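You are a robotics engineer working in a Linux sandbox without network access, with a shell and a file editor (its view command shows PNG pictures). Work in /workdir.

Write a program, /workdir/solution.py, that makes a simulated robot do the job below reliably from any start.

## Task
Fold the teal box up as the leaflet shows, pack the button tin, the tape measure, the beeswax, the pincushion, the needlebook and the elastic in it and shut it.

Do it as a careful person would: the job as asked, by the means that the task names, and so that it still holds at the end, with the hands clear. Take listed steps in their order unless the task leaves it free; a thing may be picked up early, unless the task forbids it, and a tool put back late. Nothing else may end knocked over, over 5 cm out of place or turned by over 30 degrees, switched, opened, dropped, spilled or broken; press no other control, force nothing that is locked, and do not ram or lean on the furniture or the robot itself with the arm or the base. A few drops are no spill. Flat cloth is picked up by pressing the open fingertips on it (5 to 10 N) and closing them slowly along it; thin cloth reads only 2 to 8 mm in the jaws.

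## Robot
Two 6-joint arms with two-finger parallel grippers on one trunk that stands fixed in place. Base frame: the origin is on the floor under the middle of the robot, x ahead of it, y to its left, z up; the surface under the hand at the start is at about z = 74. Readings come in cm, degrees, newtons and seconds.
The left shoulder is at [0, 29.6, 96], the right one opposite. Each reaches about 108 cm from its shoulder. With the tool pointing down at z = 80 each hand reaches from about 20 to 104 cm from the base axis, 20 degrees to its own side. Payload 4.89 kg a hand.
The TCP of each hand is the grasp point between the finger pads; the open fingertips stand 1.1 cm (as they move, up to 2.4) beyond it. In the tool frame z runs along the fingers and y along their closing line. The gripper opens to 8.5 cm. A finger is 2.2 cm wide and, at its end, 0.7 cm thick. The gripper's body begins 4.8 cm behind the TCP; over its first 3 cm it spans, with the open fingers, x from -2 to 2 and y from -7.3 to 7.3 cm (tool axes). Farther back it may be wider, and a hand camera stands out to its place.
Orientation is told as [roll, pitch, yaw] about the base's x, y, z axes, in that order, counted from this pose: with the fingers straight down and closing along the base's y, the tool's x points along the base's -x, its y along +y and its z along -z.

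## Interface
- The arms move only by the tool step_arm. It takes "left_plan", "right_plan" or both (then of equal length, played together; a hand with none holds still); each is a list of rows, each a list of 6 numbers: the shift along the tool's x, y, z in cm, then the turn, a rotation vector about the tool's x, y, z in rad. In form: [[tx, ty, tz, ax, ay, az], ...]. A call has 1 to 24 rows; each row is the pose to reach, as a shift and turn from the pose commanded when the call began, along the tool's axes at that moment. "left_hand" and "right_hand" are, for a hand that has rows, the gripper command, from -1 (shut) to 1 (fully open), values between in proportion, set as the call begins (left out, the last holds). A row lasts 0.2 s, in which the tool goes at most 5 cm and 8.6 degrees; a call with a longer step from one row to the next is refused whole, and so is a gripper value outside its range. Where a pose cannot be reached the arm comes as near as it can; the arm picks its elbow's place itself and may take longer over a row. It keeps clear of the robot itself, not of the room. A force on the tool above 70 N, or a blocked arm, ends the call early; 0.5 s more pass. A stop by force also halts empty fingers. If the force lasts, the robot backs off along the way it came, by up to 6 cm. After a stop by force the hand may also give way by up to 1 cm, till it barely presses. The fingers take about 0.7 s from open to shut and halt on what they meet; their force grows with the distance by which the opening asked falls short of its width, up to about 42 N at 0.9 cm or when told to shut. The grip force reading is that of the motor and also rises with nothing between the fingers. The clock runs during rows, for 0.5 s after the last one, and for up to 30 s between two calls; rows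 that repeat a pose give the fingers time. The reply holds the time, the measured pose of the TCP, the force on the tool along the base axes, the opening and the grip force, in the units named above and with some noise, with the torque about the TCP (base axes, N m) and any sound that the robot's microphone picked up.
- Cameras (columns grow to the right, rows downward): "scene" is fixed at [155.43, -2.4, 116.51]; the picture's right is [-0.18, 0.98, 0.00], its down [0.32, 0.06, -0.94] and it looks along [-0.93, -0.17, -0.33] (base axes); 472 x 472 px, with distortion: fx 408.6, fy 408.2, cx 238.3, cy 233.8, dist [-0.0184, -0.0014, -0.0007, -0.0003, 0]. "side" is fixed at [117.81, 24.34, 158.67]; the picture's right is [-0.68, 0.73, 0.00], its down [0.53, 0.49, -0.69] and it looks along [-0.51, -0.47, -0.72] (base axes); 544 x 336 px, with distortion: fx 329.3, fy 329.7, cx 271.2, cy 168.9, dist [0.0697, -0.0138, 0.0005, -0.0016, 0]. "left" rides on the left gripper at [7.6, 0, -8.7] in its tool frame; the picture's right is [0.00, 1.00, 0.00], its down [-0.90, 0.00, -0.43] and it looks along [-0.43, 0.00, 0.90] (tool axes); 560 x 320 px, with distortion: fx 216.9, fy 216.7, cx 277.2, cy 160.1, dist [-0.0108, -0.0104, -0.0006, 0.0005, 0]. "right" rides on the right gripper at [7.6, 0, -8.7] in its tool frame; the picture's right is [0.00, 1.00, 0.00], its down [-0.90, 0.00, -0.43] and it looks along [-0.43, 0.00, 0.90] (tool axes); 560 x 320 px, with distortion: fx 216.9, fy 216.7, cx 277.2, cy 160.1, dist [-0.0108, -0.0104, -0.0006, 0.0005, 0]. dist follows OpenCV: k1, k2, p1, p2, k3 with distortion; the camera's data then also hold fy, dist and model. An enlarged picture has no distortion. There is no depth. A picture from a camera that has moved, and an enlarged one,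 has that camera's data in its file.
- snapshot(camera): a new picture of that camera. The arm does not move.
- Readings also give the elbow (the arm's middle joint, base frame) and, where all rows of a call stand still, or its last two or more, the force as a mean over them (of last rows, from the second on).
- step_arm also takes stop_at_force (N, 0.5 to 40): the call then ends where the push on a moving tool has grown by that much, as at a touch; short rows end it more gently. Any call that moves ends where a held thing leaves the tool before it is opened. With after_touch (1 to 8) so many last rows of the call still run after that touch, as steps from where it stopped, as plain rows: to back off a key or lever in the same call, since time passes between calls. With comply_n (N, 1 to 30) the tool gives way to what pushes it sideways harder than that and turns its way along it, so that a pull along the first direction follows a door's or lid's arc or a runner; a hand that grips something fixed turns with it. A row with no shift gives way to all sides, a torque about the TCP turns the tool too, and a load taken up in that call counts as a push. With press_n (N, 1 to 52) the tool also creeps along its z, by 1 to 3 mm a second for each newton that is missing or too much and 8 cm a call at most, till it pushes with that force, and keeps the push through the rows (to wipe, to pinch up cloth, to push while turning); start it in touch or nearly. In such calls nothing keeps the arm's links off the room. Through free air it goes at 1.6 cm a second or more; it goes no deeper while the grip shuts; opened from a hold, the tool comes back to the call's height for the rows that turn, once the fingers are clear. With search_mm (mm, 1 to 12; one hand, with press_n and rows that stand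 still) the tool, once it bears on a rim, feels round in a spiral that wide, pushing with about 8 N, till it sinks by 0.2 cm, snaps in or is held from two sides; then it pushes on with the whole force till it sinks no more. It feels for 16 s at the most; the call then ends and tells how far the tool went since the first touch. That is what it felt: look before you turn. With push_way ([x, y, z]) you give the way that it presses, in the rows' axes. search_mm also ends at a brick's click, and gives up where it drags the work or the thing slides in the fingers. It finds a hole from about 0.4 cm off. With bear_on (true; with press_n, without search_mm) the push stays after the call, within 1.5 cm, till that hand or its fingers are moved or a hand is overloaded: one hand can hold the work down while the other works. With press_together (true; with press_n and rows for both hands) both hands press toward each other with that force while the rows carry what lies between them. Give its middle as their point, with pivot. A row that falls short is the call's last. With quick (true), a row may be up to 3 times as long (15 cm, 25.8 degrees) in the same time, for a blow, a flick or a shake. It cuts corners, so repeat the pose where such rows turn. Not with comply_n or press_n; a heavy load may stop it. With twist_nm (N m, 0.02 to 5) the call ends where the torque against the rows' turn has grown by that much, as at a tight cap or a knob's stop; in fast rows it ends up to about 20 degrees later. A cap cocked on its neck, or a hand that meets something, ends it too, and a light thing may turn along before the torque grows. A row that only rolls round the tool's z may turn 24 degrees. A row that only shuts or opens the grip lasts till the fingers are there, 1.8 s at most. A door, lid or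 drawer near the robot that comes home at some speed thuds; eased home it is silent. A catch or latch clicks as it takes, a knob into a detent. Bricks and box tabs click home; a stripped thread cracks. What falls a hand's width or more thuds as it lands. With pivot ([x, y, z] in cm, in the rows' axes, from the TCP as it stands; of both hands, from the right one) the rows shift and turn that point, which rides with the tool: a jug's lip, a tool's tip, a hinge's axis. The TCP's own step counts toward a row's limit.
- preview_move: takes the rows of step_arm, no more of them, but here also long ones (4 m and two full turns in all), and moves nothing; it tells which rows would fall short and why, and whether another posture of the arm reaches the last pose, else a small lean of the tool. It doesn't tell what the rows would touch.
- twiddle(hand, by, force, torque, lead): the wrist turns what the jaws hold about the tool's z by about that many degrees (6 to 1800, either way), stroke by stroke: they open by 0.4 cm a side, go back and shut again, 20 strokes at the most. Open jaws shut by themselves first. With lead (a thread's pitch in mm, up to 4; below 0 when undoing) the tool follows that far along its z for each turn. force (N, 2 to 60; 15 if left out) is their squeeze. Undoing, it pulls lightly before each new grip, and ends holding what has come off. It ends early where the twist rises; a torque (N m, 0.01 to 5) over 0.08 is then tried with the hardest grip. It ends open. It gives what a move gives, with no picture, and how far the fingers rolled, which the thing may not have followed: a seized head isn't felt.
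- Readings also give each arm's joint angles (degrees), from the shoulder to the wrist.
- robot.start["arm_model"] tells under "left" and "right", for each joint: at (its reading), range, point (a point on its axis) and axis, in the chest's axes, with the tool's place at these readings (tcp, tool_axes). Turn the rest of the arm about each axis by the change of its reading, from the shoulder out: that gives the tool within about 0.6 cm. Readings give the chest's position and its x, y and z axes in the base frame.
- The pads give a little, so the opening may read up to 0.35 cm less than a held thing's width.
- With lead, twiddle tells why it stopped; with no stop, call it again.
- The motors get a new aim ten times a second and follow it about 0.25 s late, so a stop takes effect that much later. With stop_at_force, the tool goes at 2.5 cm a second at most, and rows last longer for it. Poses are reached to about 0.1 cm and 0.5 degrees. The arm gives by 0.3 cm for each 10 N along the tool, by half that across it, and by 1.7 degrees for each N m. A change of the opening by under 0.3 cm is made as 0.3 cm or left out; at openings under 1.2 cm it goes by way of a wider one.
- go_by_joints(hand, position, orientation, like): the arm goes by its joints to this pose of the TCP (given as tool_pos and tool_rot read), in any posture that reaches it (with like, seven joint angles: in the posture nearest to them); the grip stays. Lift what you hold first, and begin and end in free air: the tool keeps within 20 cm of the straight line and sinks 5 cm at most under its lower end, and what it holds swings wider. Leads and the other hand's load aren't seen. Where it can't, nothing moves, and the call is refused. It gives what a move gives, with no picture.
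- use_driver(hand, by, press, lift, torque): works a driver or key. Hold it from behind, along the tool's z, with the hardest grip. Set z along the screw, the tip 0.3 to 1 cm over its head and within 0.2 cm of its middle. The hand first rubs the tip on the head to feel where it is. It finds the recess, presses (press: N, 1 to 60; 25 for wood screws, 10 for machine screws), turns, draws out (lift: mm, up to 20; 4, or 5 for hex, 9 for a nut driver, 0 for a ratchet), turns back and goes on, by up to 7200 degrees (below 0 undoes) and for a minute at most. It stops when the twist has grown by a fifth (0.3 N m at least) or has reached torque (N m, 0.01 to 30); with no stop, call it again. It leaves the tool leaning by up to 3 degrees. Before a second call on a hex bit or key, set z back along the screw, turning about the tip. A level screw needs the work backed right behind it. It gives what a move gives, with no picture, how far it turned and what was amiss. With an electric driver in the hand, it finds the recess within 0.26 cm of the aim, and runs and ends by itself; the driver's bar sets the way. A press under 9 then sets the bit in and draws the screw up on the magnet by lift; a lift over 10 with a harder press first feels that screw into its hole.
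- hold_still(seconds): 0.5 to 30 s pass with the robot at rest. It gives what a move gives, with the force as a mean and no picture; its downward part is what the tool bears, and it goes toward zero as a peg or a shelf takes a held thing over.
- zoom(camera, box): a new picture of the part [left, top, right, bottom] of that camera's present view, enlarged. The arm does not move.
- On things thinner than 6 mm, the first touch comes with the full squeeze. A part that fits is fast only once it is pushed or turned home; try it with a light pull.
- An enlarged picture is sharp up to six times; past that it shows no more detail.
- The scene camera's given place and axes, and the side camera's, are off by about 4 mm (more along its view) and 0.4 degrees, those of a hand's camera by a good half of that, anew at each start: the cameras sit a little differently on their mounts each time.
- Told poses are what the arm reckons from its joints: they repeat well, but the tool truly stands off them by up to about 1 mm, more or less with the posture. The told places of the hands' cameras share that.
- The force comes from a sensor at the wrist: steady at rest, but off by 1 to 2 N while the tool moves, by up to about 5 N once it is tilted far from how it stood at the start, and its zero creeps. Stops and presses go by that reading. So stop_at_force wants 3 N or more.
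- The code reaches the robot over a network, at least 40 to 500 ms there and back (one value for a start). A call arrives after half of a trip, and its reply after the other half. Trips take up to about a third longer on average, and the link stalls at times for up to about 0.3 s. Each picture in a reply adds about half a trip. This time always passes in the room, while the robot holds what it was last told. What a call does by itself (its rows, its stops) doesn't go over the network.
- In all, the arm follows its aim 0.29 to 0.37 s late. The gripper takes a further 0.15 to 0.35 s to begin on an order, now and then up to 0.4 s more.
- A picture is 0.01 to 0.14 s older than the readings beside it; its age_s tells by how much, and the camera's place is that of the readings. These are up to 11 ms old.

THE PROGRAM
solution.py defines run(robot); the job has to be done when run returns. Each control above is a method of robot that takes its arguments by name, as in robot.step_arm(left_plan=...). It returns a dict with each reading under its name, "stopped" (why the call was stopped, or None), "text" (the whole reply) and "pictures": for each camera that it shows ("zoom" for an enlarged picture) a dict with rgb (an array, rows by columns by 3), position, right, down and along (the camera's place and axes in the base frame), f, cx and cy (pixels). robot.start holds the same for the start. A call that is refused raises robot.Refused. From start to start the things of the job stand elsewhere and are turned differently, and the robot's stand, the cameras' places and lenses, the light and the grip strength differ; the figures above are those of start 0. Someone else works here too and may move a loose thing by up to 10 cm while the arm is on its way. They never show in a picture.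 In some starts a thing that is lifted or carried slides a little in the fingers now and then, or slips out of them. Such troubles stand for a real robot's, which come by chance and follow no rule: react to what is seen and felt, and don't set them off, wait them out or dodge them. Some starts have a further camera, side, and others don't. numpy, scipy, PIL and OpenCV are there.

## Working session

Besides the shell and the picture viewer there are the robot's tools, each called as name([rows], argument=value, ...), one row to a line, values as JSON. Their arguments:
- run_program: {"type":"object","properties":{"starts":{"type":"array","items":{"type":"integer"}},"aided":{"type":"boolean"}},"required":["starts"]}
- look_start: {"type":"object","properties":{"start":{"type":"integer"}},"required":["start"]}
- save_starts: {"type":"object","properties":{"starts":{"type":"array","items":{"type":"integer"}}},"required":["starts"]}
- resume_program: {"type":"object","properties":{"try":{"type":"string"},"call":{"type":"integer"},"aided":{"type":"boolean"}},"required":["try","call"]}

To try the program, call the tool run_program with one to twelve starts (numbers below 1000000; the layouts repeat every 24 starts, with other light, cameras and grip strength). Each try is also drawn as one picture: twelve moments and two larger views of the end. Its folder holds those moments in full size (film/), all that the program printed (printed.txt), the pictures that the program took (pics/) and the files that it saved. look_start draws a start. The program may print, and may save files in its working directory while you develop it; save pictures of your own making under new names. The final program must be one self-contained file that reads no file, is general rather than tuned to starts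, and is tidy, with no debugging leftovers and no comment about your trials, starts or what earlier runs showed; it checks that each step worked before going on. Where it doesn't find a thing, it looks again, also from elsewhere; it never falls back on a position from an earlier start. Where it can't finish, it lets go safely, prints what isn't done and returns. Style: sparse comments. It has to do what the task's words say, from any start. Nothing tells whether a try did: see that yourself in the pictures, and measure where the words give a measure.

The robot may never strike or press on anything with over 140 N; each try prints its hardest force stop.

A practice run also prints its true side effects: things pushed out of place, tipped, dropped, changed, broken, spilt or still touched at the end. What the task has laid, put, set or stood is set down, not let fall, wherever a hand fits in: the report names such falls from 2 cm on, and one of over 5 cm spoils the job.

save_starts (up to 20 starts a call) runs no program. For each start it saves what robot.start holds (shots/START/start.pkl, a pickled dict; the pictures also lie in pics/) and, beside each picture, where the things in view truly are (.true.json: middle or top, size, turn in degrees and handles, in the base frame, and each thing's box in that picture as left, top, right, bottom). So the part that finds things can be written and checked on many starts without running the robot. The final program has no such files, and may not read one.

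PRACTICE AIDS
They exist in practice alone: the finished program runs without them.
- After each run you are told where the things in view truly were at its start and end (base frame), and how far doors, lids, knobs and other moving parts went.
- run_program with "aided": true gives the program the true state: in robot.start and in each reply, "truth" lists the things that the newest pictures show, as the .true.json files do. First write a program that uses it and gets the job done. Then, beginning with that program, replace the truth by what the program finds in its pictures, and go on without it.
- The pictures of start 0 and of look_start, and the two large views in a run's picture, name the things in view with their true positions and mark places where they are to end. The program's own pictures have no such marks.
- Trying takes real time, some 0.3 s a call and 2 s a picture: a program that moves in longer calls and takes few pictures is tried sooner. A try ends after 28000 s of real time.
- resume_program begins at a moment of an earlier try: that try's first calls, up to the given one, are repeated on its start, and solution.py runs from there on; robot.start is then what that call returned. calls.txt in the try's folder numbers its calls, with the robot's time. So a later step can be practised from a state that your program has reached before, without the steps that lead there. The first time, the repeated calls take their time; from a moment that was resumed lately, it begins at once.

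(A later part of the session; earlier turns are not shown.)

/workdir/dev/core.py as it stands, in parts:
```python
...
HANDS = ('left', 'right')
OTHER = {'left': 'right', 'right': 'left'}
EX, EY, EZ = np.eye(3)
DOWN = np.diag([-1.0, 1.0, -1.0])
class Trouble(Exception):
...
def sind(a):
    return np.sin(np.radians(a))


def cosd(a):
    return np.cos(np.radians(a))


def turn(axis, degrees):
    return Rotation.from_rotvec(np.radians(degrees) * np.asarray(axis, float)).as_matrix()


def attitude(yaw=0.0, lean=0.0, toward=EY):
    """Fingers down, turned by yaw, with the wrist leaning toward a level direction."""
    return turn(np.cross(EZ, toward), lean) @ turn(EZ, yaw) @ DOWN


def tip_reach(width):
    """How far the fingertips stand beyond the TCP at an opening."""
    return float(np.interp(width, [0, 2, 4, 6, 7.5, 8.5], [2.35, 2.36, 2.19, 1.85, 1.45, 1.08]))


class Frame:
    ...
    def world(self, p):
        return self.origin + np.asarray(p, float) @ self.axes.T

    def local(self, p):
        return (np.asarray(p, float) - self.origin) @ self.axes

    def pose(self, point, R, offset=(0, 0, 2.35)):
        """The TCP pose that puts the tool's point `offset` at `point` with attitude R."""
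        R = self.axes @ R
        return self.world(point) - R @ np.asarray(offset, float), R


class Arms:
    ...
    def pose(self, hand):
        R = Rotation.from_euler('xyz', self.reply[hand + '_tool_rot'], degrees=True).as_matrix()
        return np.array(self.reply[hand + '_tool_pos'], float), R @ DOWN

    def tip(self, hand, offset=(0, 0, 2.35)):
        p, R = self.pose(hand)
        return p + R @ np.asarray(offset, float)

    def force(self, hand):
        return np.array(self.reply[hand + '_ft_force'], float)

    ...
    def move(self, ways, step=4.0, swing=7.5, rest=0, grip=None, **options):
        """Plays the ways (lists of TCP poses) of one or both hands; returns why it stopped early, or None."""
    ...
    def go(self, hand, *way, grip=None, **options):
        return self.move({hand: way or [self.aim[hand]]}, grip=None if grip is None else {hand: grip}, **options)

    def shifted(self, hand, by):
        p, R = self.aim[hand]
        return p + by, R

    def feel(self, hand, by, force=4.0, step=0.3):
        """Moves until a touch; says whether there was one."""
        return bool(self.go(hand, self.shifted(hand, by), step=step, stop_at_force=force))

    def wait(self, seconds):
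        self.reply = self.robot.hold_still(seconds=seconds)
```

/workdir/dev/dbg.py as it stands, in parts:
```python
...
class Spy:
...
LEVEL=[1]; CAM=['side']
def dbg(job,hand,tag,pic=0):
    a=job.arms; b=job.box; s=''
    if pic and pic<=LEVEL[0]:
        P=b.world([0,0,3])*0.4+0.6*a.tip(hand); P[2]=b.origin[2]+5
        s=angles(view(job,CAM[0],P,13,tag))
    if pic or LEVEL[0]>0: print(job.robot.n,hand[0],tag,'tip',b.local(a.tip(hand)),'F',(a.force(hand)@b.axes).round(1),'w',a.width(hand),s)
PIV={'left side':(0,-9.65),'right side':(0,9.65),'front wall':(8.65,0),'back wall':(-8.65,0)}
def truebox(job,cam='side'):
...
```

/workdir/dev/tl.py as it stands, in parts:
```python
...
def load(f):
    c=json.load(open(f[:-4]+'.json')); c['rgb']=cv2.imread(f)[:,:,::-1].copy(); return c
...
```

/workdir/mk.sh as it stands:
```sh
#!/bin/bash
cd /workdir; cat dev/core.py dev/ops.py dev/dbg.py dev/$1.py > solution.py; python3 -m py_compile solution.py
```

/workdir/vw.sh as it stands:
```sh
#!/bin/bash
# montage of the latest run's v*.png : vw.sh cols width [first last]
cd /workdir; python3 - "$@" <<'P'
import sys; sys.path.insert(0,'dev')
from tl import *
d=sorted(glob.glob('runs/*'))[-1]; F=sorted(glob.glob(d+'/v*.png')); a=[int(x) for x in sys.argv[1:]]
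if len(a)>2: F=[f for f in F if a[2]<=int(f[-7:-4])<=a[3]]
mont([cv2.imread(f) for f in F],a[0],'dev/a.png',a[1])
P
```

```bash
cd /workdir && cat > dev/kin.py <<'E'
# dev-only arm kinematics and clearance
import pickle,numpy as np,sys
from scipy.spatial.transform import Rotation as Ro
exec(open('/workdir/dev/core.py').read())
S=pickle.load(open('/workdir/shots/14/start.pkl','rb')); J=[0,1,3,4,5,6]
def fk(h,q):
    m=S['arm_model'][h]; R=np.eye(3); t=np.zeros(3); pts=[];ax=[]
    for k,j in enumerate(J):
        p=R@np.array(m['point'][j])+t; a=R@np.array(m['axis'][j]); a/=np.linalg.norm(a); pts.append(p); ax.append(a)
        Q=turn(a,q[k]-m['at'][j]); R=Q@R; t=Q@(t-p)+p
    o=np.array([0,0,96.])
    return R@np.array(m['tcp'])+t+o,R@np.array(m['tool_axes']).T,np.array(pts)+o,np.array(ax)
def ik(h,p,R,q=None):
    m=S['arm_model'][h]
    if q is None: q=np.array([m['at'][j] for j in J])
    q=q.copy(); lo,hi=np.array([m['range'][j] for j in J]).T
    for i in range(200):
        c,C,pts,ax=fk(h,q); e=np.r_[p-c,30*Ro.from_matrix(R@C.T).as_rotvec()]
        n=np.linalg.norm(e)
        if n<0.02: return q
        if n>8: e*=8/n
        Jm=np.c_[np.cross(ax,c-pts),30*ax].T
        q=np.clip(q+np.degrees(np.linalg.solve(Jm.T@Jm+0.5*np.eye(6),Jm.T@e)),lo,hi)
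    return None
def spheres(h,q):
    c,C,pts,ax=fk(h,q); el,w1,w2=pts[2],pts[3],pts[4]; wc=c-24.2*C[:,2]; out=[]
    def seg(a,b,r):
        for t in np.linspace(0,1,max(2,int(np.linalg.norm(b-a)/2))): out.append(np.r_[a+(b-a)*t,r])
    lat=(w2-w1)/np.linalg.norm(w2-w1); d=(wc-w2)/np.linalg.norm(wc-w2)
    seg(el,w1,4.2); seg(w1-1.5*lat,w2,4.2); seg(w2-1.5*d,wc,4.2); seg(wc-1.5*C[:,2],c-9*C[:,2],4.0)
    seg(c-9.6*C[:,2]+7.3*C[:,0],c-9.6*C[:,2]-3.4*C[:,0],2.4); seg(c-6*C[:,2]+5*C[:,1],c-6*C[:,2]-5*C[:,1],2.3); seg(c-6*C[:,2],c+1*C[:,2],1.5)
    return np.array(out)
def gap(A,B): return (np.linalg.norm(A[:,None,:3]-B[None,:,:3],axis=2)-A[:,None,3]-B[None,:,3]).min()
def leaflet():
    P=[[x,-39.3+(-45+39.3)*t,74+26.5*t,0] for x in np.arange(27,69.1,2) for t in np.linspace(0,1,14)]
    P+=[[x,-38-14*t,74+25*t,0] for x in np.arange(70,112.1,2) for t in np.linspace(0,1,14)]
    return np.array(P)
LF=leaflet()
# table frame -> base frame for three stands
STANDS={'n':Frame([0,0,0],0),'x5':Frame([-5,0,0],0),'y5':Frame([0,5,0],0),'xy5':Frame([-5,5,0],0),'t':Frame([0,10,0],-45)}
def solve(h,p,R,stand):
    f=STANDS[stand]; q=ik(h,f.local(p),f.axes.T@R)
    if q is None: return None
    s=spheres(h,q); s[:,:3]=f.world(s[:,:3]); return s
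def check(box,poses,stand):
    s={h:solve(h,*box.pose(*a),stand) for h,a in poses.items()}
    if any(v is None for v in s.values()): return ' X:'+''.join(h[0] for h,v in s.items() if v is None)+'   '
    return '%3.0f/%-3.0f'%(min(gap(v,LF) for v in s.values()),gap(s['left'],s['right']) if len(s)>1 else 99)
E
cat > dev/k1.py <<'E'
exec(open('/workdir/dev/kin.py').read())
HL=attitude(-90,28,EY); HR=attitude(90,28,-EY); V=attitude(0)
HR2=attitude(90,15,-EY)
ops={
'P side':{'left':([0,16,0],V),'right':([0,-3,.3],HR)},
'P side end':{'left':([0,6,3],V),'right':([0,-3,.3],HR)},
'P side end2':{'left':([0,6,3],V),'right':([0,-6,.3],HR2)},
'N side':{'right':([0,-16.6,0],V),'left':([0,3,.3],HL)},
'N side end':{'right':([0,-6,3],V),'left':([0,3,.3],HL)},
'NF ear':{'right':([12.5,-16.7,2.3],V),'left':([0,3,.3],HL)},
'NB ear':{'right':([-12.5,-16.7,2.3],V),'left':([0,3,.3],HL)},
'front L':{'left':([24,0,0],attitude(-90)),'right':([-2,-4,.3],HR)},
'front Lend':{'left':([6,0,4],attitude(-90)),'right':([-2,-4,.3],HR)},
'front R':{'right':([24,0,0],attitude(90)),'left':([-2,4,.3],HL)},
'N wing':{'right':([-22,-15,0],V),'left':([-22,3,.3],HL)},
'P wing end':{'left':([-22,6,1],V),'right':([-22,-3,.3],HR)},
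'flap L':{'left':([-36.5,0,0],attitude(-90)),'right':([-22,-3,.3],HR)},
'flap R':{'right':([-36.5,0,0],attitude(90)),'left':([-22,3,.3],HL)},
}
for bx in [(60,-6.5,0),(58,-9,0),(56,-9,0),(54,-6.5,0)]:
    box=Frame([bx[0],bx[1],74.07],bx[2]); print(bx,list(STANDS))
    for n,p in ops.items(): print('  %-12s'%n,'  '.join(check(box,p,s) for s in STANDS))
E
python3 dev/k1.py
```

```text
(60, -6.5, 0) ['n', 'x5', 'y5', 'xy5', 't']
  P side         3/12     3/12     4/12     4/12     5/12 
  P side end     3/2      3/2      4/2      4/2      5/2  
  P side end2    5/2      6/2      6/2      6/2      8/2  
  N side         3/13     3/13     3/13     3/13     5/13 
  N side end    12/2     12/2     13/2     13/2     15/2  
  NF ear         3/16     3/16     4/16     4/16    X:r   
  NB ear         3/16     3/16     4/16     4/16     6/16 
  front L        2/13    X:l      X:l      X:l       5/13 
  front Lend     2/3      2/3      3/3      3/3      5/3  
  front R       15/13    12/13    18/13    16/13    X:r   
  N wing         3/11     3/11     4/11     4/11     7/11 
  P wing end     2/3      2/3      3/3      3/3      6/3  
  flap L         2/4      2/4      3/4      3/4      6/4  
  flap R        17/4     17/4     17/4     17/4     22/4  
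(58, -9, 0) ['n', 'x5', 'y5', 'xy5', 't']
  P side         1/12     1/12     2/12     2/12     3/12 
  P side end     1/2      1/2      2/2      2/2      3/2  
  P side end2    3/2      3/2      4/2      4/2      6/2  
  N side         0/13     1/13     1/13     1/13     3/13 
  N side end    10/2     10/2     11/2     11/2     12/2  
  NF ear         1/16     1/16     2/16     2/16    X:r   
  NB ear         1/16     1/16     2/16     2/16     4/16 
  front L       -0/13    X:l      X:l      X:l       3/13 
  front Lend    -0/3     -0/3      1/3      1/3      3/3  
  front R       15/13    13/13    16/13    16/13    X:r   
  N wing         1/11     2/11     3/11     3/11     6/11 
  P wing end     0/3      0/3      2/3      2/3      5/3  
  flap L         0/4      0/4      2/4      2/4      5/4  
  flap R        14/4     15/4     15/4     15/4     22/4  
(56, -9, 0) ['n', 'x5', 'y5', 'xy5', 't']
  P side         1/12     1/12     2/12     2/12     4/12 
  P side end     1/2      1/2      2/2      2/2      4/2  
  P side end2    3/2      3/2      4/2      4/2      6/2  
  N side         0/13     0/13     1/13     1/13     3/13 
  N side end    10/2     10/2     10/2     11/2     12/2  
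  NF ear         1/16     1/16     2/16     2/16    X:r   
  NB ear         1/16     1/16     2/16     2/16     4/16 
  front L       -0/13    X:l      X:l      X:l       3/13 
  front Lend    -0/3     -0/3      1/3      1/3      3/3  
  front R       15/13    14/13    16/13    16/13    X:r   
  N wing         1/11     1/11     3/11     3/11     7/11 
  P wing end     0/3      0/3      3/3      3/3      6/3  
  flap L         0/4      0/4      3/4      3/4      6/4  
  flap R        15/4     15/4     15/4     16/4     23/4  
(54, -6.5, 0) ['n', 'x5', 'y5', 'xy5', 't']
  P side         3/12     3/12     4/12     4/12     6/12 
  P side end     3/2      3/2      4/2      4/2      6/2  
  P side end2    5/2      5/2      6/2      6/2      8/2  
  N side         2/13     2/13     3/13     3/13     5/13 
  N side end    12/2     12/2     13/2     13/2     15/2  
  NF ear         3/16     3/16     4/16     4/16     5/16 
  NB ear         3/16     3/16     4/16     4/16     6/16 
  front L        2/13     2/13     3/13    X:l       5/13 
  front Lend     2/3      2/3      3/3      3/3      5/3  
  front R       17/13    16/13    18/13    18/13    X:r   
  N wing         3/11     3/11     5/11     5/11     9/11 
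  P wing end     2/3      2/3      4/3      4/3      9/3  
  flap L         2/4      2/4      4/4      4/4      9/4  
  flap R        18/4     18/4     18/4     18/4     25/4  
```

```bash
cd /workdir
cat > dev/ops.py <<'E'

CARD = 0.3
TIP = 2.35
FINGER = 0.6
OUTWARD = {'left': 1, 'right': -1}
GIVE = 0.05


class Job:
    def __init__(self, robot):
        self.robot, self.arms = robot, Arms(robot)
        self.box = None

    def over(self, hand, pose, height=13.0):
        """The way up, across and down to a pose."""
        (p, R), (q, Q) = self.arms.aim[hand], pose
        z = self.box.origin[2] + height
        return [(np.r_[p[:2], max(z, p[2])], R), (np.r_[q[:2], max(z, q[2])], Q), pose]

    def travel(self, hand, pose, height=13.0, **options):
        self.arms.go(hand, *self.over(hand, pose, height), **options)

    def lift_off(self, hand, by=3.0):
        self.arms.go(hand, self.arms.shifted(hand, by * EZ), step=1.5)

    def hold(self, hand, x, y, force=32.0, lean=22.0):
        """Presses the card down on the mat with shut fingers."""
        arms, s = self.arms, OUTWARD[hand]
        R, toe = attitude(-90 * s, lean, s * EY), (1.1, 0, TIP)
        self.travel(hand, self.box.pose([x, y, CARD + 0.4], R, toe), grip=0)
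        zero = arms.force(hand)
        arms.go(hand, self.box.pose([x, y, CARD - 0.45], R, toe), step=0.4)
        f = arms.force(hand) - zero; dbg(self, hand, 'hold1 %s' % f)
        if f[2] < 4:
            raise Trouble('no card under the fingers')
        by = np.r_[f[:2] * 0.025 * force / f[2], (f[2] - force) * 0.04]
        arms.go(hand, arms.shifted(hand, by), step=0.4); dbg(self, hand, 'hold2 %s' % (arms.force(hand) - zero))

    def slide(self, goal, spots):
        arms = self.arms
        R = {h: attitude(0, 10, EY) for h in HANDS}
        arms.move({h: self.over(h, self.box.pose(np.r_[spots[h], 1.0], R[h])) for h in HANDS}, grip={h: 0 for h in HANDS})
        arms.move({h: [self.box.pose(np.r_[spots[h], CARD - 0.35], R[h])] for h in HANDS}, step=0.5)
        for h in HANDS: dbg(self, h, 'slide')
        grasp = {h: (self.box.local(arms.aim[h][0]), self.box.axes.T @ arms.aim[h][1]) for h in HANDS}
        frames = [Frame(self.box.origin + (goal.origin - self.box.origin) * t,
                        self.box.yaw + (goal.yaw - self.box.yaw) * t) for t in np.linspace(0, 1, 16)[1:]]
        arms.move({h: [f.pose(*grasp[h], (0, 0, 0)) for f in frames] for h in HANDS}, rest=1)
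        for h in HANDS: dbg(self, h, 'slid')
        arms.move({h: [arms.shifted(h, 3 * EZ)] for h in HANDS}, step=1.5)
        self.box = goal

    def raise_flap(self, hand, hinge, out, length, angle, yaw=0.0, dwell=0.0, push=11.0):
        """Lifts a flat flap by friction on its edge and pushes it over to `angle`."""
        arms, box = self.arms, self.box
        R, hinge = attitude(yaw), np.r_[hinge, 0.0]
        nail = np.array([0, 0, TIP]) - FINGER * R.T @ out

        def at(u, v, lean=0.0):
            return box.pose(hinge + u * out + v * EZ, attitude(yaw, lean, out), nail)

        self.travel(hand, at(length + 0.8, 0.7), grip=0)
        zero = arms.force(hand)
        arms.feel(hand, -1.1 * EZ, 3.5, 0.25); dbg(self, hand, 'mat')
        v = box.local(arms.tip(hand, nail))[2] - 0.03
        u = length - 0.4
        for _ in range(4):
            arms.go(hand, at(u, v), step=0.3)
            f = (arms.force(hand) - zero) @ box.axes @ out; dbg(self, hand, 'preload %.2f %.1f' % (u - length, f))
            if f > push - 1.5:
                break
            u -= GIVE * (push - f)
        else:
            raise Trouble('missed the edge of a flap')
        edge = (box.local(arms.tip(hand, nail)) - hinge) @ out
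        shift, squeeze = edge - length, edge - u

        def arc(a):
            return at(shift + length * cosd(a) - squeeze * cosd(a), v + length * sind(a))

        def shove(a):
            if a < 90:
                return at(shift + length * cosd(a), v + length * sind(min(a, 52)))
            r = length * sind(52)
            return at(shift + r * cosd(a) + 0.15 * sind(a), 0.15 + r * sind(a) - 0.15 * cosd(a), (a - 90) / 5)

        for part in (range(4, 13, 4), range(16, 29, 4), range(32, 53, 4)):
            arms.go(hand, *map(arc, part), step=1); dbg(self, hand, 'arc %d' % part[-1])
        arms.go(hand, *map(shove, np.arange(60, angle + 1, 7.5)), shove(angle), step=1.2, rest=1); dbg(self, hand, 'fold', 1)
        if dwell:
            arms.wait(dwell); dbg(self, hand, 'dwelt')
        arms.go(hand, *map(shove, np.linspace(angle, 55, 7)), at(length, length + 2), step=2)

    def fold_ear(self, hand, side, end):
        """Sweeps an ear round with one finger and pinches it flat against its side wall."""
        arms, box = self.arms, self.box
        R, width = attitude(0), 7.0
        root = np.array([8.35 * end, 9.65 * side, 0.0])

        def at(along, inward, width=width):
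            return box.pose(root + [end * along, -side * inward, 2.3], R, (0, 0, tip_reach(width)))

        def sweep(a):
            r = 4.2
            face = min(1.0, max(0.0, (a - 70) / 40))
            finger = np.array([r * cosd(a), r * sind(a)]) + np.array([1.1 * sind(a) if a > 20 else 0.0, 0]) * 1.0
            inner = finger[1] - (0.75 * (1 - face))
            return at(finger[0], inner - width / 2)

        self.travel(hand, at(4.2, -width / 2 - 3.6), 10, grip=width)
        arms.go(hand, *[sweep(a) for a in np.linspace(0, 60, 7)], step=1.2); dbg(self, hand, 'half', 1)
        arms.go(hand, *[sweep(a) for a in np.linspace(70, 130, 7)], step=1.2); dbg(self, hand, 'swept', 1)
        arms.go(hand, at(-3.6, -0.2), step=0.8); dbg(self, hand, 'ready', 1)
        arms.go(hand, at(-3.6, 0.4, 1.4), grip=1.4, rest=5)
        dbg(self, hand, 'pinched', 1)
        arms.go(hand, at(-3.6, -0.2), grip=width, rest=3)
        self.lift_off(hand, 6)
E
cat > dev/x2.py <<'E'
def run(robot):
    job=Job(Spy(robot)); arms=job.arms; truebox(job)
    arms.move({'right':[(np.array([70,-20,110.]),DOWN)],'left':[(np.array([45,10,105.]),DOWN)]})
    job.slide(Frame([60,-6.5,74.07],0),{'left':[-20,0],'right':[11,0]}); truebox(job)
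    job.travel('left',job.box.pose([0,22,12],attitude(0)))
    job.hold('right',0,-4.5); truebox(job)
    job.raise_flap('left',[0,9.65],EY,5.35,136,dwell=3); truebox(job)
    job.fold_ear('left',1,1); truebox(job)
E
./mk.sh x2
```

```text
(no output)
```

run_program(starts=[14], aided=true)

```text
start 14: the program ran to its end; ended at 58 s after 35 calls; force stops 0; side effects: kit box is still touched; picture: runs/014_start14/film.png
truly, at the start (base frame, cm): teal box middle [64.0, -13.4, 74.3], turned 78.0 degrees; button tin middle [102.0, -31.0, 75.9], turned -180.0 degrees; teal box inside top [63.9, -13.4, 74.4], turned 78.0 degrees; tape measure middle [93.0, -22.0, 75.8], turned -180.0 degrees; beeswax middle [102.0, -13.0, 75.8], turned -180.0 degrees; pincushion middle [93.0, -31.0, 75.9], turned -180.0 degrees; needlebook middle [102.0, -22.0, 75.8], turned -176.0 degrees; elastic middle [93.0, -13.0, 75.8], turned 177.0 degrees; helicopter leaflet middle [48.0, -48.9, 87.3], turned 0.0 degrees; lower rotor middle [62.5, -62.3, 74.7], turned 0.0 degrees; teal box right back ear middle [55.5, 0.9, 74.3], turned to 0.0 degrees (shut 90.0, open 0.0); helicopter frame middle [56.5, -68.5, 75.8], turned 0.0 degrees; teal box left side middle [61.5, -25.5, 74.3], turned to 0.0 degrees (shut 90.0, open 0.0); teal box right lid wing middle [44.4, 2.2, 74.3], turned to 0.0 degrees (shut 90.0, open 0.0); teal box right side middle [66.6, -1.4, 74.3], turned to 0.0 degrees (shut 90.0, open 0.0); teal box left back ear middle [50.5, -23.1, 74.3], turned to 0.0 degrees (shut 90.0, open 0.0)
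truly, at the end (base frame, cm): teal box middle [60.8, -7.9, 74.3], turned 87.0 degrees; button tin middle [102.0, -31.0, 75.9], turned -180.0 degrees; teal box inside top [60.6, -7.9, 74.4], turned 87.0 degrees; tape measure middle [93.0, -22.0, 75.8], turned -180.0 degrees; beeswax middle [102.0, -13.0, 75.8], turned -180.0 degrees; pincushion middle [93.0, -31.0, 75.9], turned -180.0 degrees; needlebook middle [102.0, -22.0, 75.8], turned -176.0 degrees; elastic middle [93.0, -13.0, 75.8], turned 177.0 degrees; teal box right front ear middle [69.5, -0.1, 77.9], turned to 90.1 degrees (shut 90.0, open 0.0); teal box left side middle [60.2, -20.2, 74.3], turned to 0.0 degrees (shut 90.0, open 0.0); teal box right side middle [61.3, 2.9, 76.7], turned to 64.1 degrees (shut 90.0, open 0.0); teal box front wall middle [72.1, -8.4, 74.3], turned to 0.0 degrees (shut 90.0, open 0.0); teal box back wall middle [49.4, -7.3, 74.3], turned to 0.0 degrees (shut 90.0, open 0.0); teal box left front ear middle [71.4, -20.7, 74.3], turned to 0.0 degrees (shut 90.0, open 0.0); teal box left back ear middle [48.9, -19.6, 74.3], turned to 0.0 degrees (shut 90.0, open 0.0); teal box wall top middle [75.1, -8.6, 74.3], turned to 0.0 degrees (shut 90.0, open 0.0)
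truly, parts that move: teal box right back ear turns from 90 (shut) to 0 (open) degrees: 0 at the start, 0 to 0 on the way, 0 at the end; teal box left side turns from 90 (shut) to 0 (open) degrees: 0 at the start, 0 to 0 on the way, 0 at the end; teal box right lid wing turns from 90 (shut) to 0 (open) degrees: 0 at the start, 0 to 0 on the way, 0 at the end; teal box right side turns from 90 (shut) to 0 (open) degrees: 0 at the start, -1.2 to 128 on the way, 64.1 at the end; teal box left back ear turns from 90 (shut) to 0 (open) degrees: 0 at the start, 0 to 0 on the way, 0 at the end; teal box lid turns from 90 (shut) to 0 (open) degrees: -0 at the start, -0 to -0 on the way, 0 at the end; teal box front wall turns from 90 (shut) to 0 (open) degrees: -0 at the start, -0 to -0 on the way, 0 at the end; teal box left front ear turns from 90 (shut) to 0 (open) degrees: -0 at the start, -0 to -0 on the way, 0 at the end
1 BOX [ 64.03 -13.43] -11.7 tilt 0 
4 l slide tip [-19.98  -0.     0.38] F [-1.9  1.6 11.7] w 0.0 
4 r slide tip [11.03 -0.03  0.37] F [-2.5 -2.1 10. ] w 0.0 
5 l slid tip [-24.74   1.88   0.4 ] F [ 5.  0. 10.] w 0.0 
5 r slid tip [5.62 8.1  0.37] F [ 2.7 -4.   9.7] w 0.0 
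7 BOX [60.73 -7.7 ] -2.6 tilt 0 
10 r hold1 [-2.8 -0.7 11.2] tip [ 0.   -3.47  0.76] F [-3.7 -0.6 11.7] w 0.0 
11 r hold2 [-2.7  1.7 29.3] tip [ 0.   -3.48  0.75] F [-3.7  1.8 29.8] w 0.0 
12 BOX [60.74 -7.68] -2.7 tilt 0 
14 l mat tip [-0.04 16.41 -0.4 ] F [-0.2 -0.4  0.9] w 0.0 
15 l preload -0.40 17.7 tip [ 0.05 15.86 -0.41] F [-0.1 17.3  1.6] w 0.0 
16 l arc 12 tip [ 0.01 15.68  0.63] F [ 0.9 15.9  0. ] w 0.0 
17 l arc 28 tip [ 0.   15.13  2.15] F [ 1.4 13.5  1.9] w 0.0 
18 l arc 52 tip [-0.   13.66  3.85] F [-1.   6.5  1.6] w 0.0 
20 l fold tip [-0.04  7.62  3.22] F [0.4 1.9 4.2] w 0.0 P=128
21 l dwelt tip [-0.04  7.61  3.21] F [0.5 1.8 3.9] w 0.0 
23 BOX [60.74 -7.9 ] -2.7 tilt 0 P=73
26 l half tip [11.38 10.25  1.57] F [0.4 1.1 0.5] w 7.0 P=89 PF=64
28 l swept tip [6.53 9.91 1.44] F [ 1.  -0.4  0.4] w 7.0 P=75 PF=130
30 l ready tip [4.71 9.85 1.5 ] F [ 1.  -0.2  0.5] w 7.0 P=72 PF=142
32 l pinched tip [4.77 9.23 2.28] F [0.  1.1 1.7] w 1.45 P=88 PF=167
35 BOX [60.76 -7.88] -2.7 tilt 0 P=64 PF=90
```

```bash
cd /workdir && ./vw.sh 3 544
```

```text
(no output)
```

View /workdir/dev/a.png

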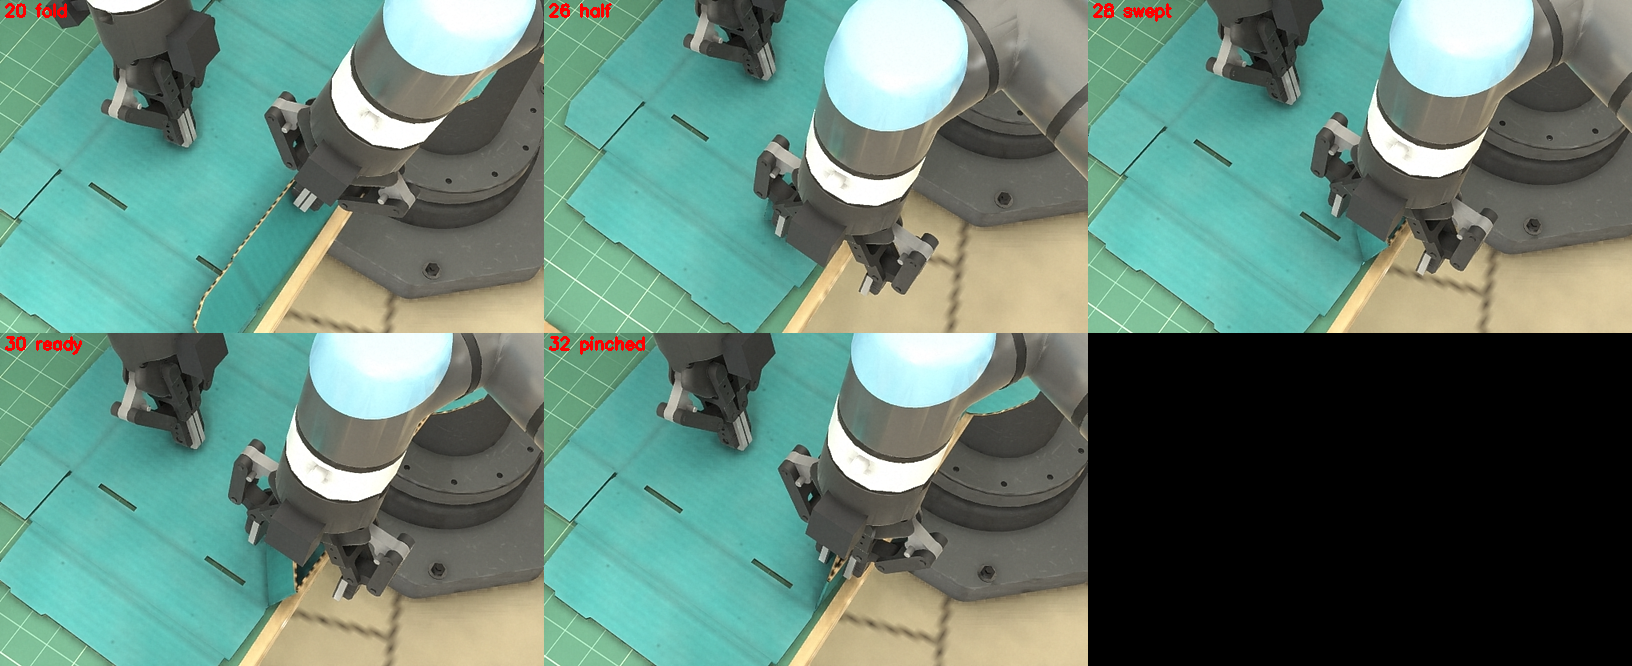

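```bash
cd /workdir && python3 - <<'E'
s=open('dev/ops.py').read()
i=s.index('    def raise_flap')
s=s[:i]+'''    def catch_edge(self, hand, at, length, out, push):
        """Stands a finger on the mat and presses it against a flap's edge; gives its height, the edge's place and the give."""
        arms, box = self.arms, self.box
        zero = arms.force(hand)
        arms.feel(hand, -1.1 * EZ, 3.5, 0.25)
        v = arms.pose(hand)[0][2] - at(length, 0)[0][2] - 0.03; dbg(self, hand, 'mat %.2f' % v)
        u = length - 0.4
        for _ in range(4):
            arms.go(hand, at(u, v), step=0.3)
            f = (arms.force(hand) - zero) @ box.axes @ out; dbg(self, hand, 'preload %.2f %.1f' % (u - length, f))
            if f > push - 1.5:
                give = (arms.pose(hand)[0] - at(u, v)[0]) @ box.axes @ out
                return v, u + give - length, give
            u -= GIVE * (push - f)
        raise Trouble('missed the edge of a flap')

    def raise_flap(self, hand, hinge, out, length, angle, yaw=0.0, dwell=0.0, push=11.0):
        """Lifts a flat flap by friction on its edge and pushes it over to `angle`."""
        arms, box = self.arms, self.box
        hinge = np.r_[hinge, 0.0]
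        nail = np.array([0, 0, TIP]) - FINGER * attitude(yaw).T @ out

        def at(u, v, lean=0.0):
            return box.pose(hinge + u * out + v * EZ, attitude(yaw, lean, out), nail)

        self.travel(hand, at(length + 0.8, 0.7), grip=0)
        v, shift, give = self.catch_edge(hand, at, length, out, push)

        def arc(a):
            return at(shift + (length - give) * cosd(a), v + length * sind(a))

        def shove(a):
            r = length * sind(52)
            if a < 90:
                return at(shift + length * cosd(a), r)
            return at(r * cosd(a) + 0.15 * sind(a), 0.15 + r * sind(a) - 0.15 * cosd(a), (a - 90) / 5)

        arms.go(hand, *map(arc, range(4, 53, 4)), step=1); dbg(self, hand, 'arc')
        arms.go(hand, *map(shove, np.arange(60, angle, 7.5)), shove(angle), step=1.2, rest=1); dbg(self, hand, 'fold', 1)
        if dwell:
            arms.wait(dwell); dbg(self, hand, 'dwelt')
        arms.go(hand, *map(shove, np.linspace(angle, 55, 7)), at(length, length + 2), step=2)

    def fold_ear(self, hand, side, end, pinch=1.4):
        """Sweeps an ear round with one finger and pinches it flat against its side wall."""
        arms, box = self.arms, self.box
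        R, width = attitude(0), 7.0
        root = np.array([8.35 * end, 9.65 * side, 0.0])

        def at(along, inward, width=width, lean=0.0):
            return box.pose(root + [end * along, -side * inward, 2.3], attitude(0, lean, EY), (0, 0, tip_reach(width)))

        def sweep(a):
            back = 0.75 * np.interp(a, [70, 110], [1, 0])
            return at(4.2 * cosd(a) + 1.1 * sind(max(a, 0)), 4.2 * sind(a) - back - width / 2)

        arms.go(hand, *self.over(hand, at(3.6, -width / 2 - 5.2, lean=8), 10), grip=width)
        arms.go(hand, *map(sweep, np.linspace(-20, 130, 16)), at(-3.6, -0.2), step=1.5)
        arms.go(hand, at(-3.6, 0.4, pinch), grip=pinch, rest=5); dbg(self, hand, 'pinched', 1)
        arms.go(hand, at(-3.6, -0.2), grip=width, rest=3)
        self.lift_off(hand, 5)

    def roll_front(self, hand):
        """Raises the front wall, rolls the inner wall over the ears and pinches it home."""
        arms, box = self.arms, self.box
        R, width, length = attitude(-90 * OUTWARD[hand]), 4.6, 11.1

        def at(u, v, width=width):
            return box.pose([8.65 + u + FINGER + width / 2, 0, v], R, (0, 0, tip_reach(width)))

        self.travel(hand, at(length + 0.9, 0.7), grip=width)
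        v, shift, give = self.catch_edge(hand, at, length, EX, 8.0)
        arms.go(hand, *[at(shift + (length - give - 0.2 * min(1, a / 15)) * cosd(a), v + length * sind(a)) for a in range(3, 52, 3)], step=1.2); dbg(self, hand, 'arc', 1)
        arms.go(hand, *[at(length * cosd(a), length * sind(a) - (a - 51) / 45) for a in range(57, 91, 6)], at(0, 10.2), step=1.5); dbg(self, hand, 'up', 1)
        for part in ((10, 20, 30, 40), (50, 60, 70), (80, 90)):
            arms.go(hand, *[at(-0.1 - 4.65 * sind(a), 5.9 + 4.3 * cosd(a)) for a in part], step=1.2); dbg(self, hand, 'roll %d' % part[-1], 1)
        for z in (4.6, 3.3):
            arms.go(hand, at(-4.75, z), step=0.5); dbg(self, hand, 'down', 1)
        for w, z in ((3.6, 2.6), (2.6, 2.2), (1.7, 2.0), (1.2, 2.0), (0.9, 2.0)):
            arms.go(hand, at(0.3 - FINGER - w - (0.15 if w < 1.3 else 0), z, w), grip=w, rest=3); dbg(self, hand, 'pinch %.1f gf %.0f' % (w, arms.reply[hand + '_gripper_force']), 1 if w in (2.6, 1.2, 0.9) else 0)
        arms.go(hand, grip=3.5, rest=3)
        self.lift_off(hand, 7)
'''
open('dev/ops.py','w').write(s)
E
cat > dev/x3.py <<'E'
def run(robot):
    job=Job(Spy(robot,35)); arms=job.arms; truebox(job); LEVEL[0]=1
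    job.fold_ear('left',1,-1); truebox(job)
    job.lift_off('right',8)
    arms.move({'right':job.over('right',job.box.pose([0,-17,12],attitude(0)))})
    job.hold('left',0,4.5); truebox(job)
    job.raise_flap('right',[0,-9.65],-EY,5.35,149,dwell=3); truebox(job)
    job.fold_ear('right',-1,-1); truebox(job)
    job.fold_ear('right',-1,1); truebox(job)
    job.roll_front('right'); truebox(job)
E
./mk.sh x3
```

```text
(no output)
```

resume_program(try="runs/014_start14", call=35, aided=true)

```text
start 14: the program crashed; ended at 90 s after 20 calls; force stops 0; side effects: kit box is still touched; kit box left side is still touched; picture: runs/015_start14/film.png
truly, at the start (base frame, cm): teal box middle [64.0, -13.4, 74.3], turned 78.0 degrees; button tin middle [102.0, -31.0, 75.9], turned -180.0 degrees; teal box inside top [63.9, -13.4, 74.4], turned 78.0 degrees; tape measure middle [93.0, -22.0, 75.8], turned -180.0 degrees; beeswax middle [102.0, -13.0, 75.8], turned -180.0 degrees; pincushion middle [93.0, -31.0, 75.9], turned -180.0 degrees; needlebook middle [102.0, -22.0, 75.8], turned -176.0 degrees; elastic middle [93.0, -13.0, 75.8], turned 177.0 degrees; helicopter leaflet middle [48.0, -48.9, 87.3], turned 0.0 degrees; lower rotor middle [62.5, -62.3, 74.7], turned 0.0 degrees; teal box right back ear middle [55.5, 0.9, 74.3], turned to 0.0 degrees (shut 90.0, open 0.0); helicopter frame middle [56.5, -68.5, 75.8], turned 0.0 degrees; teal box left side middle [61.5, -25.5, 74.3], turned to 0.0 degrees (shut 90.0, open 0.0); teal box right lid wing middle [44.4, 2.2, 74.3], turned to 0.0 degrees (shut 90.0, open 0.0); teal box right side middle [66.6, -1.4, 74.3], turned to 0.0 degrees (shut 90.0, open 0.0); teal box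 left back ear middle [50.5, -23.1, 74.3], turned to 0.0 degrees (shut 90.0, open 0.0)
truly, at the end (base frame, cm): teal box middle [60.7, -6.4, 74.3], turned 88.0 degrees; button tin middle [102.0, -31.0, 75.9], turned -180.0 degrees; teal box inside top [60.5, -6.4, 74.4], turned 88.0 degrees; tape measure middle [93.0, -22.0, 75.8], turned -180.0 degrees; beeswax middle [102.0, -13.0, 75.8], turned -180.0 degrees; pincushion middle [93.0, -31.0, 75.9], turned -180.0 degrees; needlebook middle [102.0, -22.0, 75.8], turned -176.0 degrees; elastic middle [93.0, -13.0, 75.8], turned 177.0 degrees; teal box left side middle [60.3, -18.7, 74.3], turned to -0.0 degrees (shut 90.0, open 0.0); teal box right side middle [61.1, 4.4, 76.7], turned to 64.8 degrees (shut 90.0, open 0.0); teal box right front ear middle [69.3, 1.4, 77.9], turned to 90.0 degrees (shut 90.0, open 0.0); teal box right back ear middle [52.7, 2.0, 77.9], turned to 89.8 degrees (shut 90.0, open 0.0); teal box left back ear middle [49.0, -18.3, 74.3], turned to 0.0 degrees (shut 90.0, open 0.0); teal box front wall middle [72.0, -6.8, 74.3], turned to 0.0 degrees (shut 90.0, open 0.0); teal box left front ear middle [71.5, -19.1, 74.3], turned to 0.0 degrees (shut 90.0, open 0.0); teal box back wall middle [49.4, -6.0, 74.3], turned to 0.0 degrees (shut 90.0, open 0.0)
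truly, parts that move: teal box right back ear turns from 90 (shut) to 0 (open) degrees: 0 at the start, 0 to 168.5 on the way, 89.8 at the end; teal box left side turns from 90 (shut) to 0 (open) degrees: 0 at the start, 0 to 0 on the way, -0 at the end; teal box right lid wing turns from 90 (shut) to 0 (open) degrees: 0 at the start, 0 to 0 on the way, 0 at the end; teal box right side turns from 90 (shut) to 0 (open) degrees: 0 at the start, -1.2 to 128 on the way, 64.8 at the end; teal box left back ear turns from 90 (shut) to 0 (open) degrees: 0 at the start, 0 to 0 on the way, 0 at the end; teal box lid turns from 90 (shut) to 0 (open) degrees: -0 at the start, -0 to -0 on the way, 0 at the end; teal box front wall turns from 90 (shut) to 0 (open) degrees: -0 at the start, -0 to -0 on the way, 0 at the end; teal box left front ear turns from 90 (shut) to 0 (open) degrees: -0 at the start, -0 to -0 on the way, 0 at the end
36 BOX [60.76 -7.88] -2.7 tilt 0 P=64 PF=90
40 l pinched tip [-4.76  9.33  2.31] F [ 0.1 -0.1  0.5] w 1.35 P=88 PF=90 PB=168
43 BOX [60.76 -7.84] -2.8 tilt 0 P=65 PF=90 PB=90
47 l hold1 [-3.6  1.3 10.9] tip [0.   3.5  0.76] F [-3.8  1.2 11.6] w 0.0 
48 l hold2 [-2.1  0.2 27.3] tip [0.   3.49 0.74] F [-2.2  0.2 28. ] w 0.0 
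49 BOX [60.66 -7.86] -2.8 tilt 0 P=65 PF=90 PB=90
51 r mat 0.05 tip [ -0.24 -16.28   0.08] F [-1.   0.7  5. ] w 0.0 
52 r preload -0.40 3.2 tip [  0.01 -15.27   0.09] F [-1.1 -5.1  4.5] w 0.0 
53 r preload -0.79 2.7 tip [  0.02 -14.91   0.06] F [-0.5 -4.5  4.4] w 0.0 
54 r preload -1.20 2.5 tip [  0.03 -14.5    0.08] F [-0.9 -4.3  5.2] w 0.0 
55 r preload -1.63 2.7 tip [  0.02 -14.07   0.08] F [-0.6 -4.5  5.2] w 0.0 
Traceback (most recent call last):
  File "solution.py", line 310, in run
    job.raise_flap('right',[0,-9.65],-EY,5.35,149,dwell=3); truebox(job)
    ~~~~~~~~~~~~~~^^^^^^^^^^^^^^^^^^^^^^^^^^^^^^^^^^^^^^^^
  File "solution.py", line 200, in raise_flap
    v, shift, give = self.catch_edge(hand, at, length, out, push)
                     ~~~~~~~~~~~~~~~^^^^^^^^^^^^^^^^^^^^^^^^^^^^^
  File "solution.py", line 188, in catch_edge
    raise Trouble('missed the edge of a flap')
<run_path>.Trouble: missed the edge of a flap
```

```bash
cd /workdir && python3 - <<'E'
s=open('dev/ops.py').read()
a=s.index("        arms.feel(hand, -1.1 * EZ, 3.5, 0.25)"); b=s.index("        u = length - 0.4")
s=s[:a]+'''        for v in (-0.1, -0.4):
            arms.go(hand, at(length + 0.8, v), step=0.3)
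            if (arms.force(hand) - zero)[2] > 2.0:
                v = arms.pose(hand)[0][2] - at(length, 0)[0][2] - 0.04
                break
        dbg(self, hand, 'mat %.2f' % v)
'''+s[b:]
open('dev/ops.py','w').write(s)
s=open('dev/dbg.py').read()
s=s.replace("'w',a.width(hand),s)","'w',a.width(hand),'H %.0f'%a.force(OTHER[hand])[2],s)")
open('dev/dbg.py','w').write(s)
E
cat > dev/x3.py <<'E'
def run(robot):
    job=Job(Spy(robot,48)); arms=job.arms; truebox(job); LEVEL[0]=1
    arms.go('left',arms.shifted('left',np.array([0.05,0,-1.2])),step=0.4); dbg(job,'left','rehold')
    job.raise_flap('right',[0,-9.65],-EY,5.35,149,dwell=3); truebox(job)
    job.fold_ear('right',-1,-1); truebox(job)
    job.fold_ear('right',-1,1); truebox(job)
    job.roll_front('right'); truebox(job)
E
python3 - <<'E'
s=open('/workdir/dev/x3.py').read()
s=s.replace("    arms.go('left',arms.shifted('left',np.array([0.05,0,-1.2])),step=0.4); dbg(job,'left','rehold')\n","")
open('/workdir/dev/x3.py','w').write(s)
E
./mk.sh x3; sed -n 44,52p runs/015_start14/calls.txt
```

```text
44 71.6 s step_arm
45 75.3 s step_arm
46 79.6 s step_arm
47 80.9 s step_arm
48 82.1 s step_arm
49 82.2 s snapshot
50 84.0 s step_arm
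51 85.2 s step_arm
52 86.6 s step_arm
```

resume_program(try="runs/015_start14", call=48, aided=true)

```text
start 14: the program crashed; ended at 136 s after 31 calls; force stops 0; side effects: kit box is still touched; kit box inner is still touched; picture: runs/016_start14/film.png
truly, at the start (base frame, cm): teal box middle [64.0, -13.4, 74.3], turned 78.0 degrees; button tin middle [102.0, -31.0, 75.9], turned -180.0 degrees; teal box inside top [63.9, -13.4, 74.4], turned 78.0 degrees; tape measure middle [93.0, -22.0, 75.8], turned -180.0 degrees; beeswax middle [102.0, -13.0, 75.8], turned -180.0 degrees; pincushion middle [93.0, -31.0, 75.9], turned -180.0 degrees; needlebook middle [102.0, -22.0, 75.8], turned -176.0 degrees; elastic middle [93.0, -13.0, 75.8], turned 177.0 degrees; helicopter leaflet middle [48.0, -48.9, 87.3], turned 0.0 degrees; lower rotor middle [62.5, -62.3, 74.7], turned 0.0 degrees; teal box right back ear middle [55.5, 0.9, 74.3], turned to 0.0 degrees (shut 90.0, open 0.0); helicopter frame middle [56.5, -68.5, 75.8], turned 0.0 degrees; teal box left side middle [61.5, -25.5, 74.3], turned to 0.0 degrees (shut 90.0, open 0.0); teal box right lid wing middle [44.4, 2.2, 74.3], turned to 0.0 degrees (shut 90.0, open 0.0); teal box right side middle [66.6, -1.4, 74.3], turned to 0.0 degrees (shut 90.0, open 0.0); teal box left back ear middle [50.5, -23.1, 74.3], turned to 0.0 degrees (shut 90.0, open 0.0)
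truly, at the end (base frame, cm): teal box middle [60.7, -7.8, 74.3], turned 87.0 degrees; button tin middle [102.0, -31.0, 75.9], turned -180.0 degrees; teal box inside top [60.5, -7.8, 74.4], turned 87.0 degrees; tape measure middle [93.0, -22.0, 75.8], turned -180.0 degrees; beeswax middle [102.0, -13.0, 75.8], turned -180.0 degrees; pincushion middle [93.0, -31.0, 75.9], turned -180.0 degrees; needlebook middle [102.0, -22.0, 75.8], turned -176.0 degrees; elastic middle [93.0, -13.0, 75.8], turned 177.0 degrees; teal box inner wall middle [77.9, -8.7, 74.3], turned to -0.1 degrees (shut 90.0, open 0.0); teal box right side middle [61.2, 2.9, 76.7], turned to 64.8 degrees (shut 90.0, open 0.0); teal box wall top middle [75.0, -8.5, 74.3], turned to 0.0 degrees (shut 90.0, open 0.0); teal box right front ear middle [69.4, -0.1, 77.9], turned to 90.0 degrees (shut 90.0, open 0.0); teal box right back ear middle [52.8, 0.7, 77.9], turned to 89.9 degrees (shut 90.0, open 0.0); teal box front wall middle [72.0, -8.4, 74.3], turned to 0.0 degrees (shut 90.0, open 0.0); teal box back wall middle [49.4, -7.3, 74.3], turned to 0.0 degrees (shut 90.0, open 0.0); teal box left front ear middle [68.6, -16.1, 77.8], turned to 90.6 degrees (shut 90.0, open 0.0)
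truly, parts that move: teal box right back ear turns from 90 (shut) to 0 (open) degrees: 0 at the start, 0 to 168.5 on the way, 89.9 at the end; teal box left side turns from 90 (shut) to 0 (open) degrees: 0 at the start, 0 to 142.8 on the way, 69.6 at the end; teal box right lid wing turns from 90 (shut) to 0 (open) degrees: 0 at the start, 0 to 0 on the way, 0 at the end; teal box right side turns from 90 (shut) to 0 (open) degrees: 0 at the start, 0 to 87.6 on the way, 64.8 at the end; teal box left back ear turns from 90 (shut) to 0 (open) degrees: 0 at the start, -17.9 to 169.2 on the way, 90.2 at the end; teal box right front ear turns from 90 (shut) to 0 (open) degrees: 90.1 at the start, 90 to 90.1 on the way, 90 at the end; teal box front wall turns from 90 (shut) to 0 (open) degrees: 0 at the start, 0 to 0.8 on the way, 0 at the end; teal box back wall turns from 90 (shut) to 0 (open) degrees: 0 at the start, 0 to 0 on the way, 0 at the end
49 BOX [60.66 -7.86] -2.8 tilt 0 P=65 PF=90 PB=90
51 r mat 0.04 tip [  0.03 -16.48   0.08] F [-1.4 -0.4  6.4] w 0.0 H 28 
52 r preload -0.40 6.8 tip [  0.   -15.48   0.09] F [-1.  -6.9  2.5] w 0.0 H 28 
53 r preload -0.61 10.8 tip [  0.   -15.44   0.09] F [ -1.6 -10.9   3. ] w 0.0 H 28 
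54 r arc tip [  0.02 -13.41   4.28] F [-1.1 -6.   2.1] w 0.0 H 28 
56 r fold tip [ 0.02 -6.91  2.67] F [-1.7 -6.2  9.7] w 0.0 H 28 N=142 P=65 NF=-14 PF=90 NB=-14 PB=90
57 r dwelt tip [ 0.03 -6.88  2.61] F [-1.7 -5.   8.3] w 0.0 H 28 
59 BOX [60.68 -7.82] -2.8 tilt 0 N=81 P=65 NF=-5 PF=90 NB=-5 PB=90
63 r pinched tip [-4.81 -9.35  2.33] F [-0.3 -0.   0.9] w 1.25 H 28 N=88 P=65 PF=90 NB=169 PB=90
66 BOX [60.68 -7.84] -3.0 tilt 0 N=70 P=65 PF=90 NB=91 PB=90
70 r pinched tip [ 4.74 -9.28  2.29] F [-0.3 -0.5 -0.1] w 1.45 H 28 N=87 P=65 NF=168 PF=90 NB=90 PB=90
73 BOX [60.68 -7.84] -3.0 tilt 0 N=70 P=65 NF=91 PF=90 NB=90 PB=90
75 r mat 0.08 tip [23.52 -0.01 -0.14] F [-0.2 -1.   5.3] w 4.59 H 28 
76 r preload -0.40 3.3 tip [22.32 -0.03 -0.13] F [2.7 0.2 1. ] w 4.65 H 28 
77 r preload -0.64 3.5 tip [22.08 -0.02 -0.13] F [2.9 0.3 1.1] w 4.69 H 28 
78 r preload -0.86 1.8 tip [21.77 -0.04 -0.12] F [1.2 0.1 1.9] w 4.72 H 28 
79 r preload -1.17 1.5 tip [21.54 -0.04 -0.1 ] F [ 0.9 -0.2  2. ] w 4.72 H 28 
Traceback (most recent call last):
  File "solution.py", line 313, in run
    job.roll_front('right'); truebox(job)
    ~~~~~~~~~~~~~~^^^^^^^^^
  File "solution.py", line 249, in roll_front
    v, shift, give = self.catch_edge(hand, at, length, EX, 8.0)
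                     ~~~~~~~~~~~~~~~^^^^^^^^^^^^^^^^^^^^^^^^^^^
  File "solution.py", line 192, in catch_edge
    raise Trouble('missed the edge of a flap')
<run_path>.Trouble: missed the edge of a flap
```

```bash
cd /workdir && python3 - <<'E'
s=open('dev/ops.py').read()
i=s.index('    def roll_front')
s=s[:i]+'''    def crease_front(self, hand):
        """Raises the front wall and bends the inner wall over its top."""
        arms, box = self.arms, self.box
        R, length = attitude(-90 * OUTWARD[hand]), 11.1

        def at(u, v):
            return box.pose([8.65 + u + FINGER, 0, v], R)

        def bend(a):
            return at(-0.1 - 4.5 * sind(a), 5.9 + 4.3 * cosd(a))

        self.travel(hand, at(length + 0.9, 0.7), grip=0)
        v, shift, give = self.catch_edge(hand, at, length, EX, 9.0)
        arms.go(hand, *[at(shift + (length - give - 0.2 * min(1, a / 15)) * cosd(a), v + length * sind(a)) for a in range(3, 52, 3)], step=1.2); dbg(self, hand, 'arc', 1)
        arms.go(hand, *[at(length * cosd(a), length * sind(a) - (a - 51) / 45) for a in range(57, 91, 6)], at(0, 10.2), step=1.5); dbg(self, hand, 'up', 1)
        for part in ((10, 20, 30, 40), (50, 60, 70), (80, 90), (100, 110)):
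            arms.go(hand, *map(bend, part), step=1.2); dbg(self, hand, 'roll %d' % part[-1], 1)
        arms.go(hand, *map(bend, range(100, 29, -15)), at(2, 11), at(4, 13), step=2); dbg(self, hand, 'free', 1)

    def tuck_front(self, hand):
        """Rolls the inner wall over the ears with one finger and pinches it home against the other."""
        arms, box = self.arms, self.box
        R, width = attitude(-90 * OUTWARD[hand]), 4.6

        def at(x, z, width=width):
            return box.pose([x + width / 2, 0, z], R, (0, 0, tip_reach(width)))

        self.travel(hand, at(15.5, 8.0), grip=width)
        arms.go(hand, at(9.0, 8.0), step=1.5); dbg(self, hand, 'lean', 1)
        arms.go(hand, at(6.0, 8.0), at(5.0, 7.3), at(4.5, 6.0), step=1.0); dbg(self, hand, 'over', 1)
        for z in (4.6, 3.3):
            arms.go(hand, at(4.5, z), step=0.5); dbg(self, hand, 'down', 1)
        for w, z in ((3.6, 2.6), (2.6, 2.2), (1.7, 2.0), (1.2, 2.0), (0.9, 2.0)):
            arms.go(hand, at(8.95 - w - (0.15 if w < 1.3 else 0), z, w), grip=w, rest=3); dbg(self, hand, 'pinch %.1f gf %.0f' % (w, arms.reply[hand + '_gripper_force']), 1 if w in (2.6, 1.2, 0.9) else 0)
        arms.go(hand, grip=3.5, rest=3)
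        self.lift_off(hand, 7)
'''
open('dev/ops.py','w').write(s)
E
cat > dev/x3.py <<'E'
def run(robot):
    job=Job(Spy(robot,72)); arms=job.arms; truebox(job); LEVEL[0]=1
    job.crease_front('right'); job.tuck_front('right'); truebox(job)
E
./mk.sh x3
```

```text
(no output)
```

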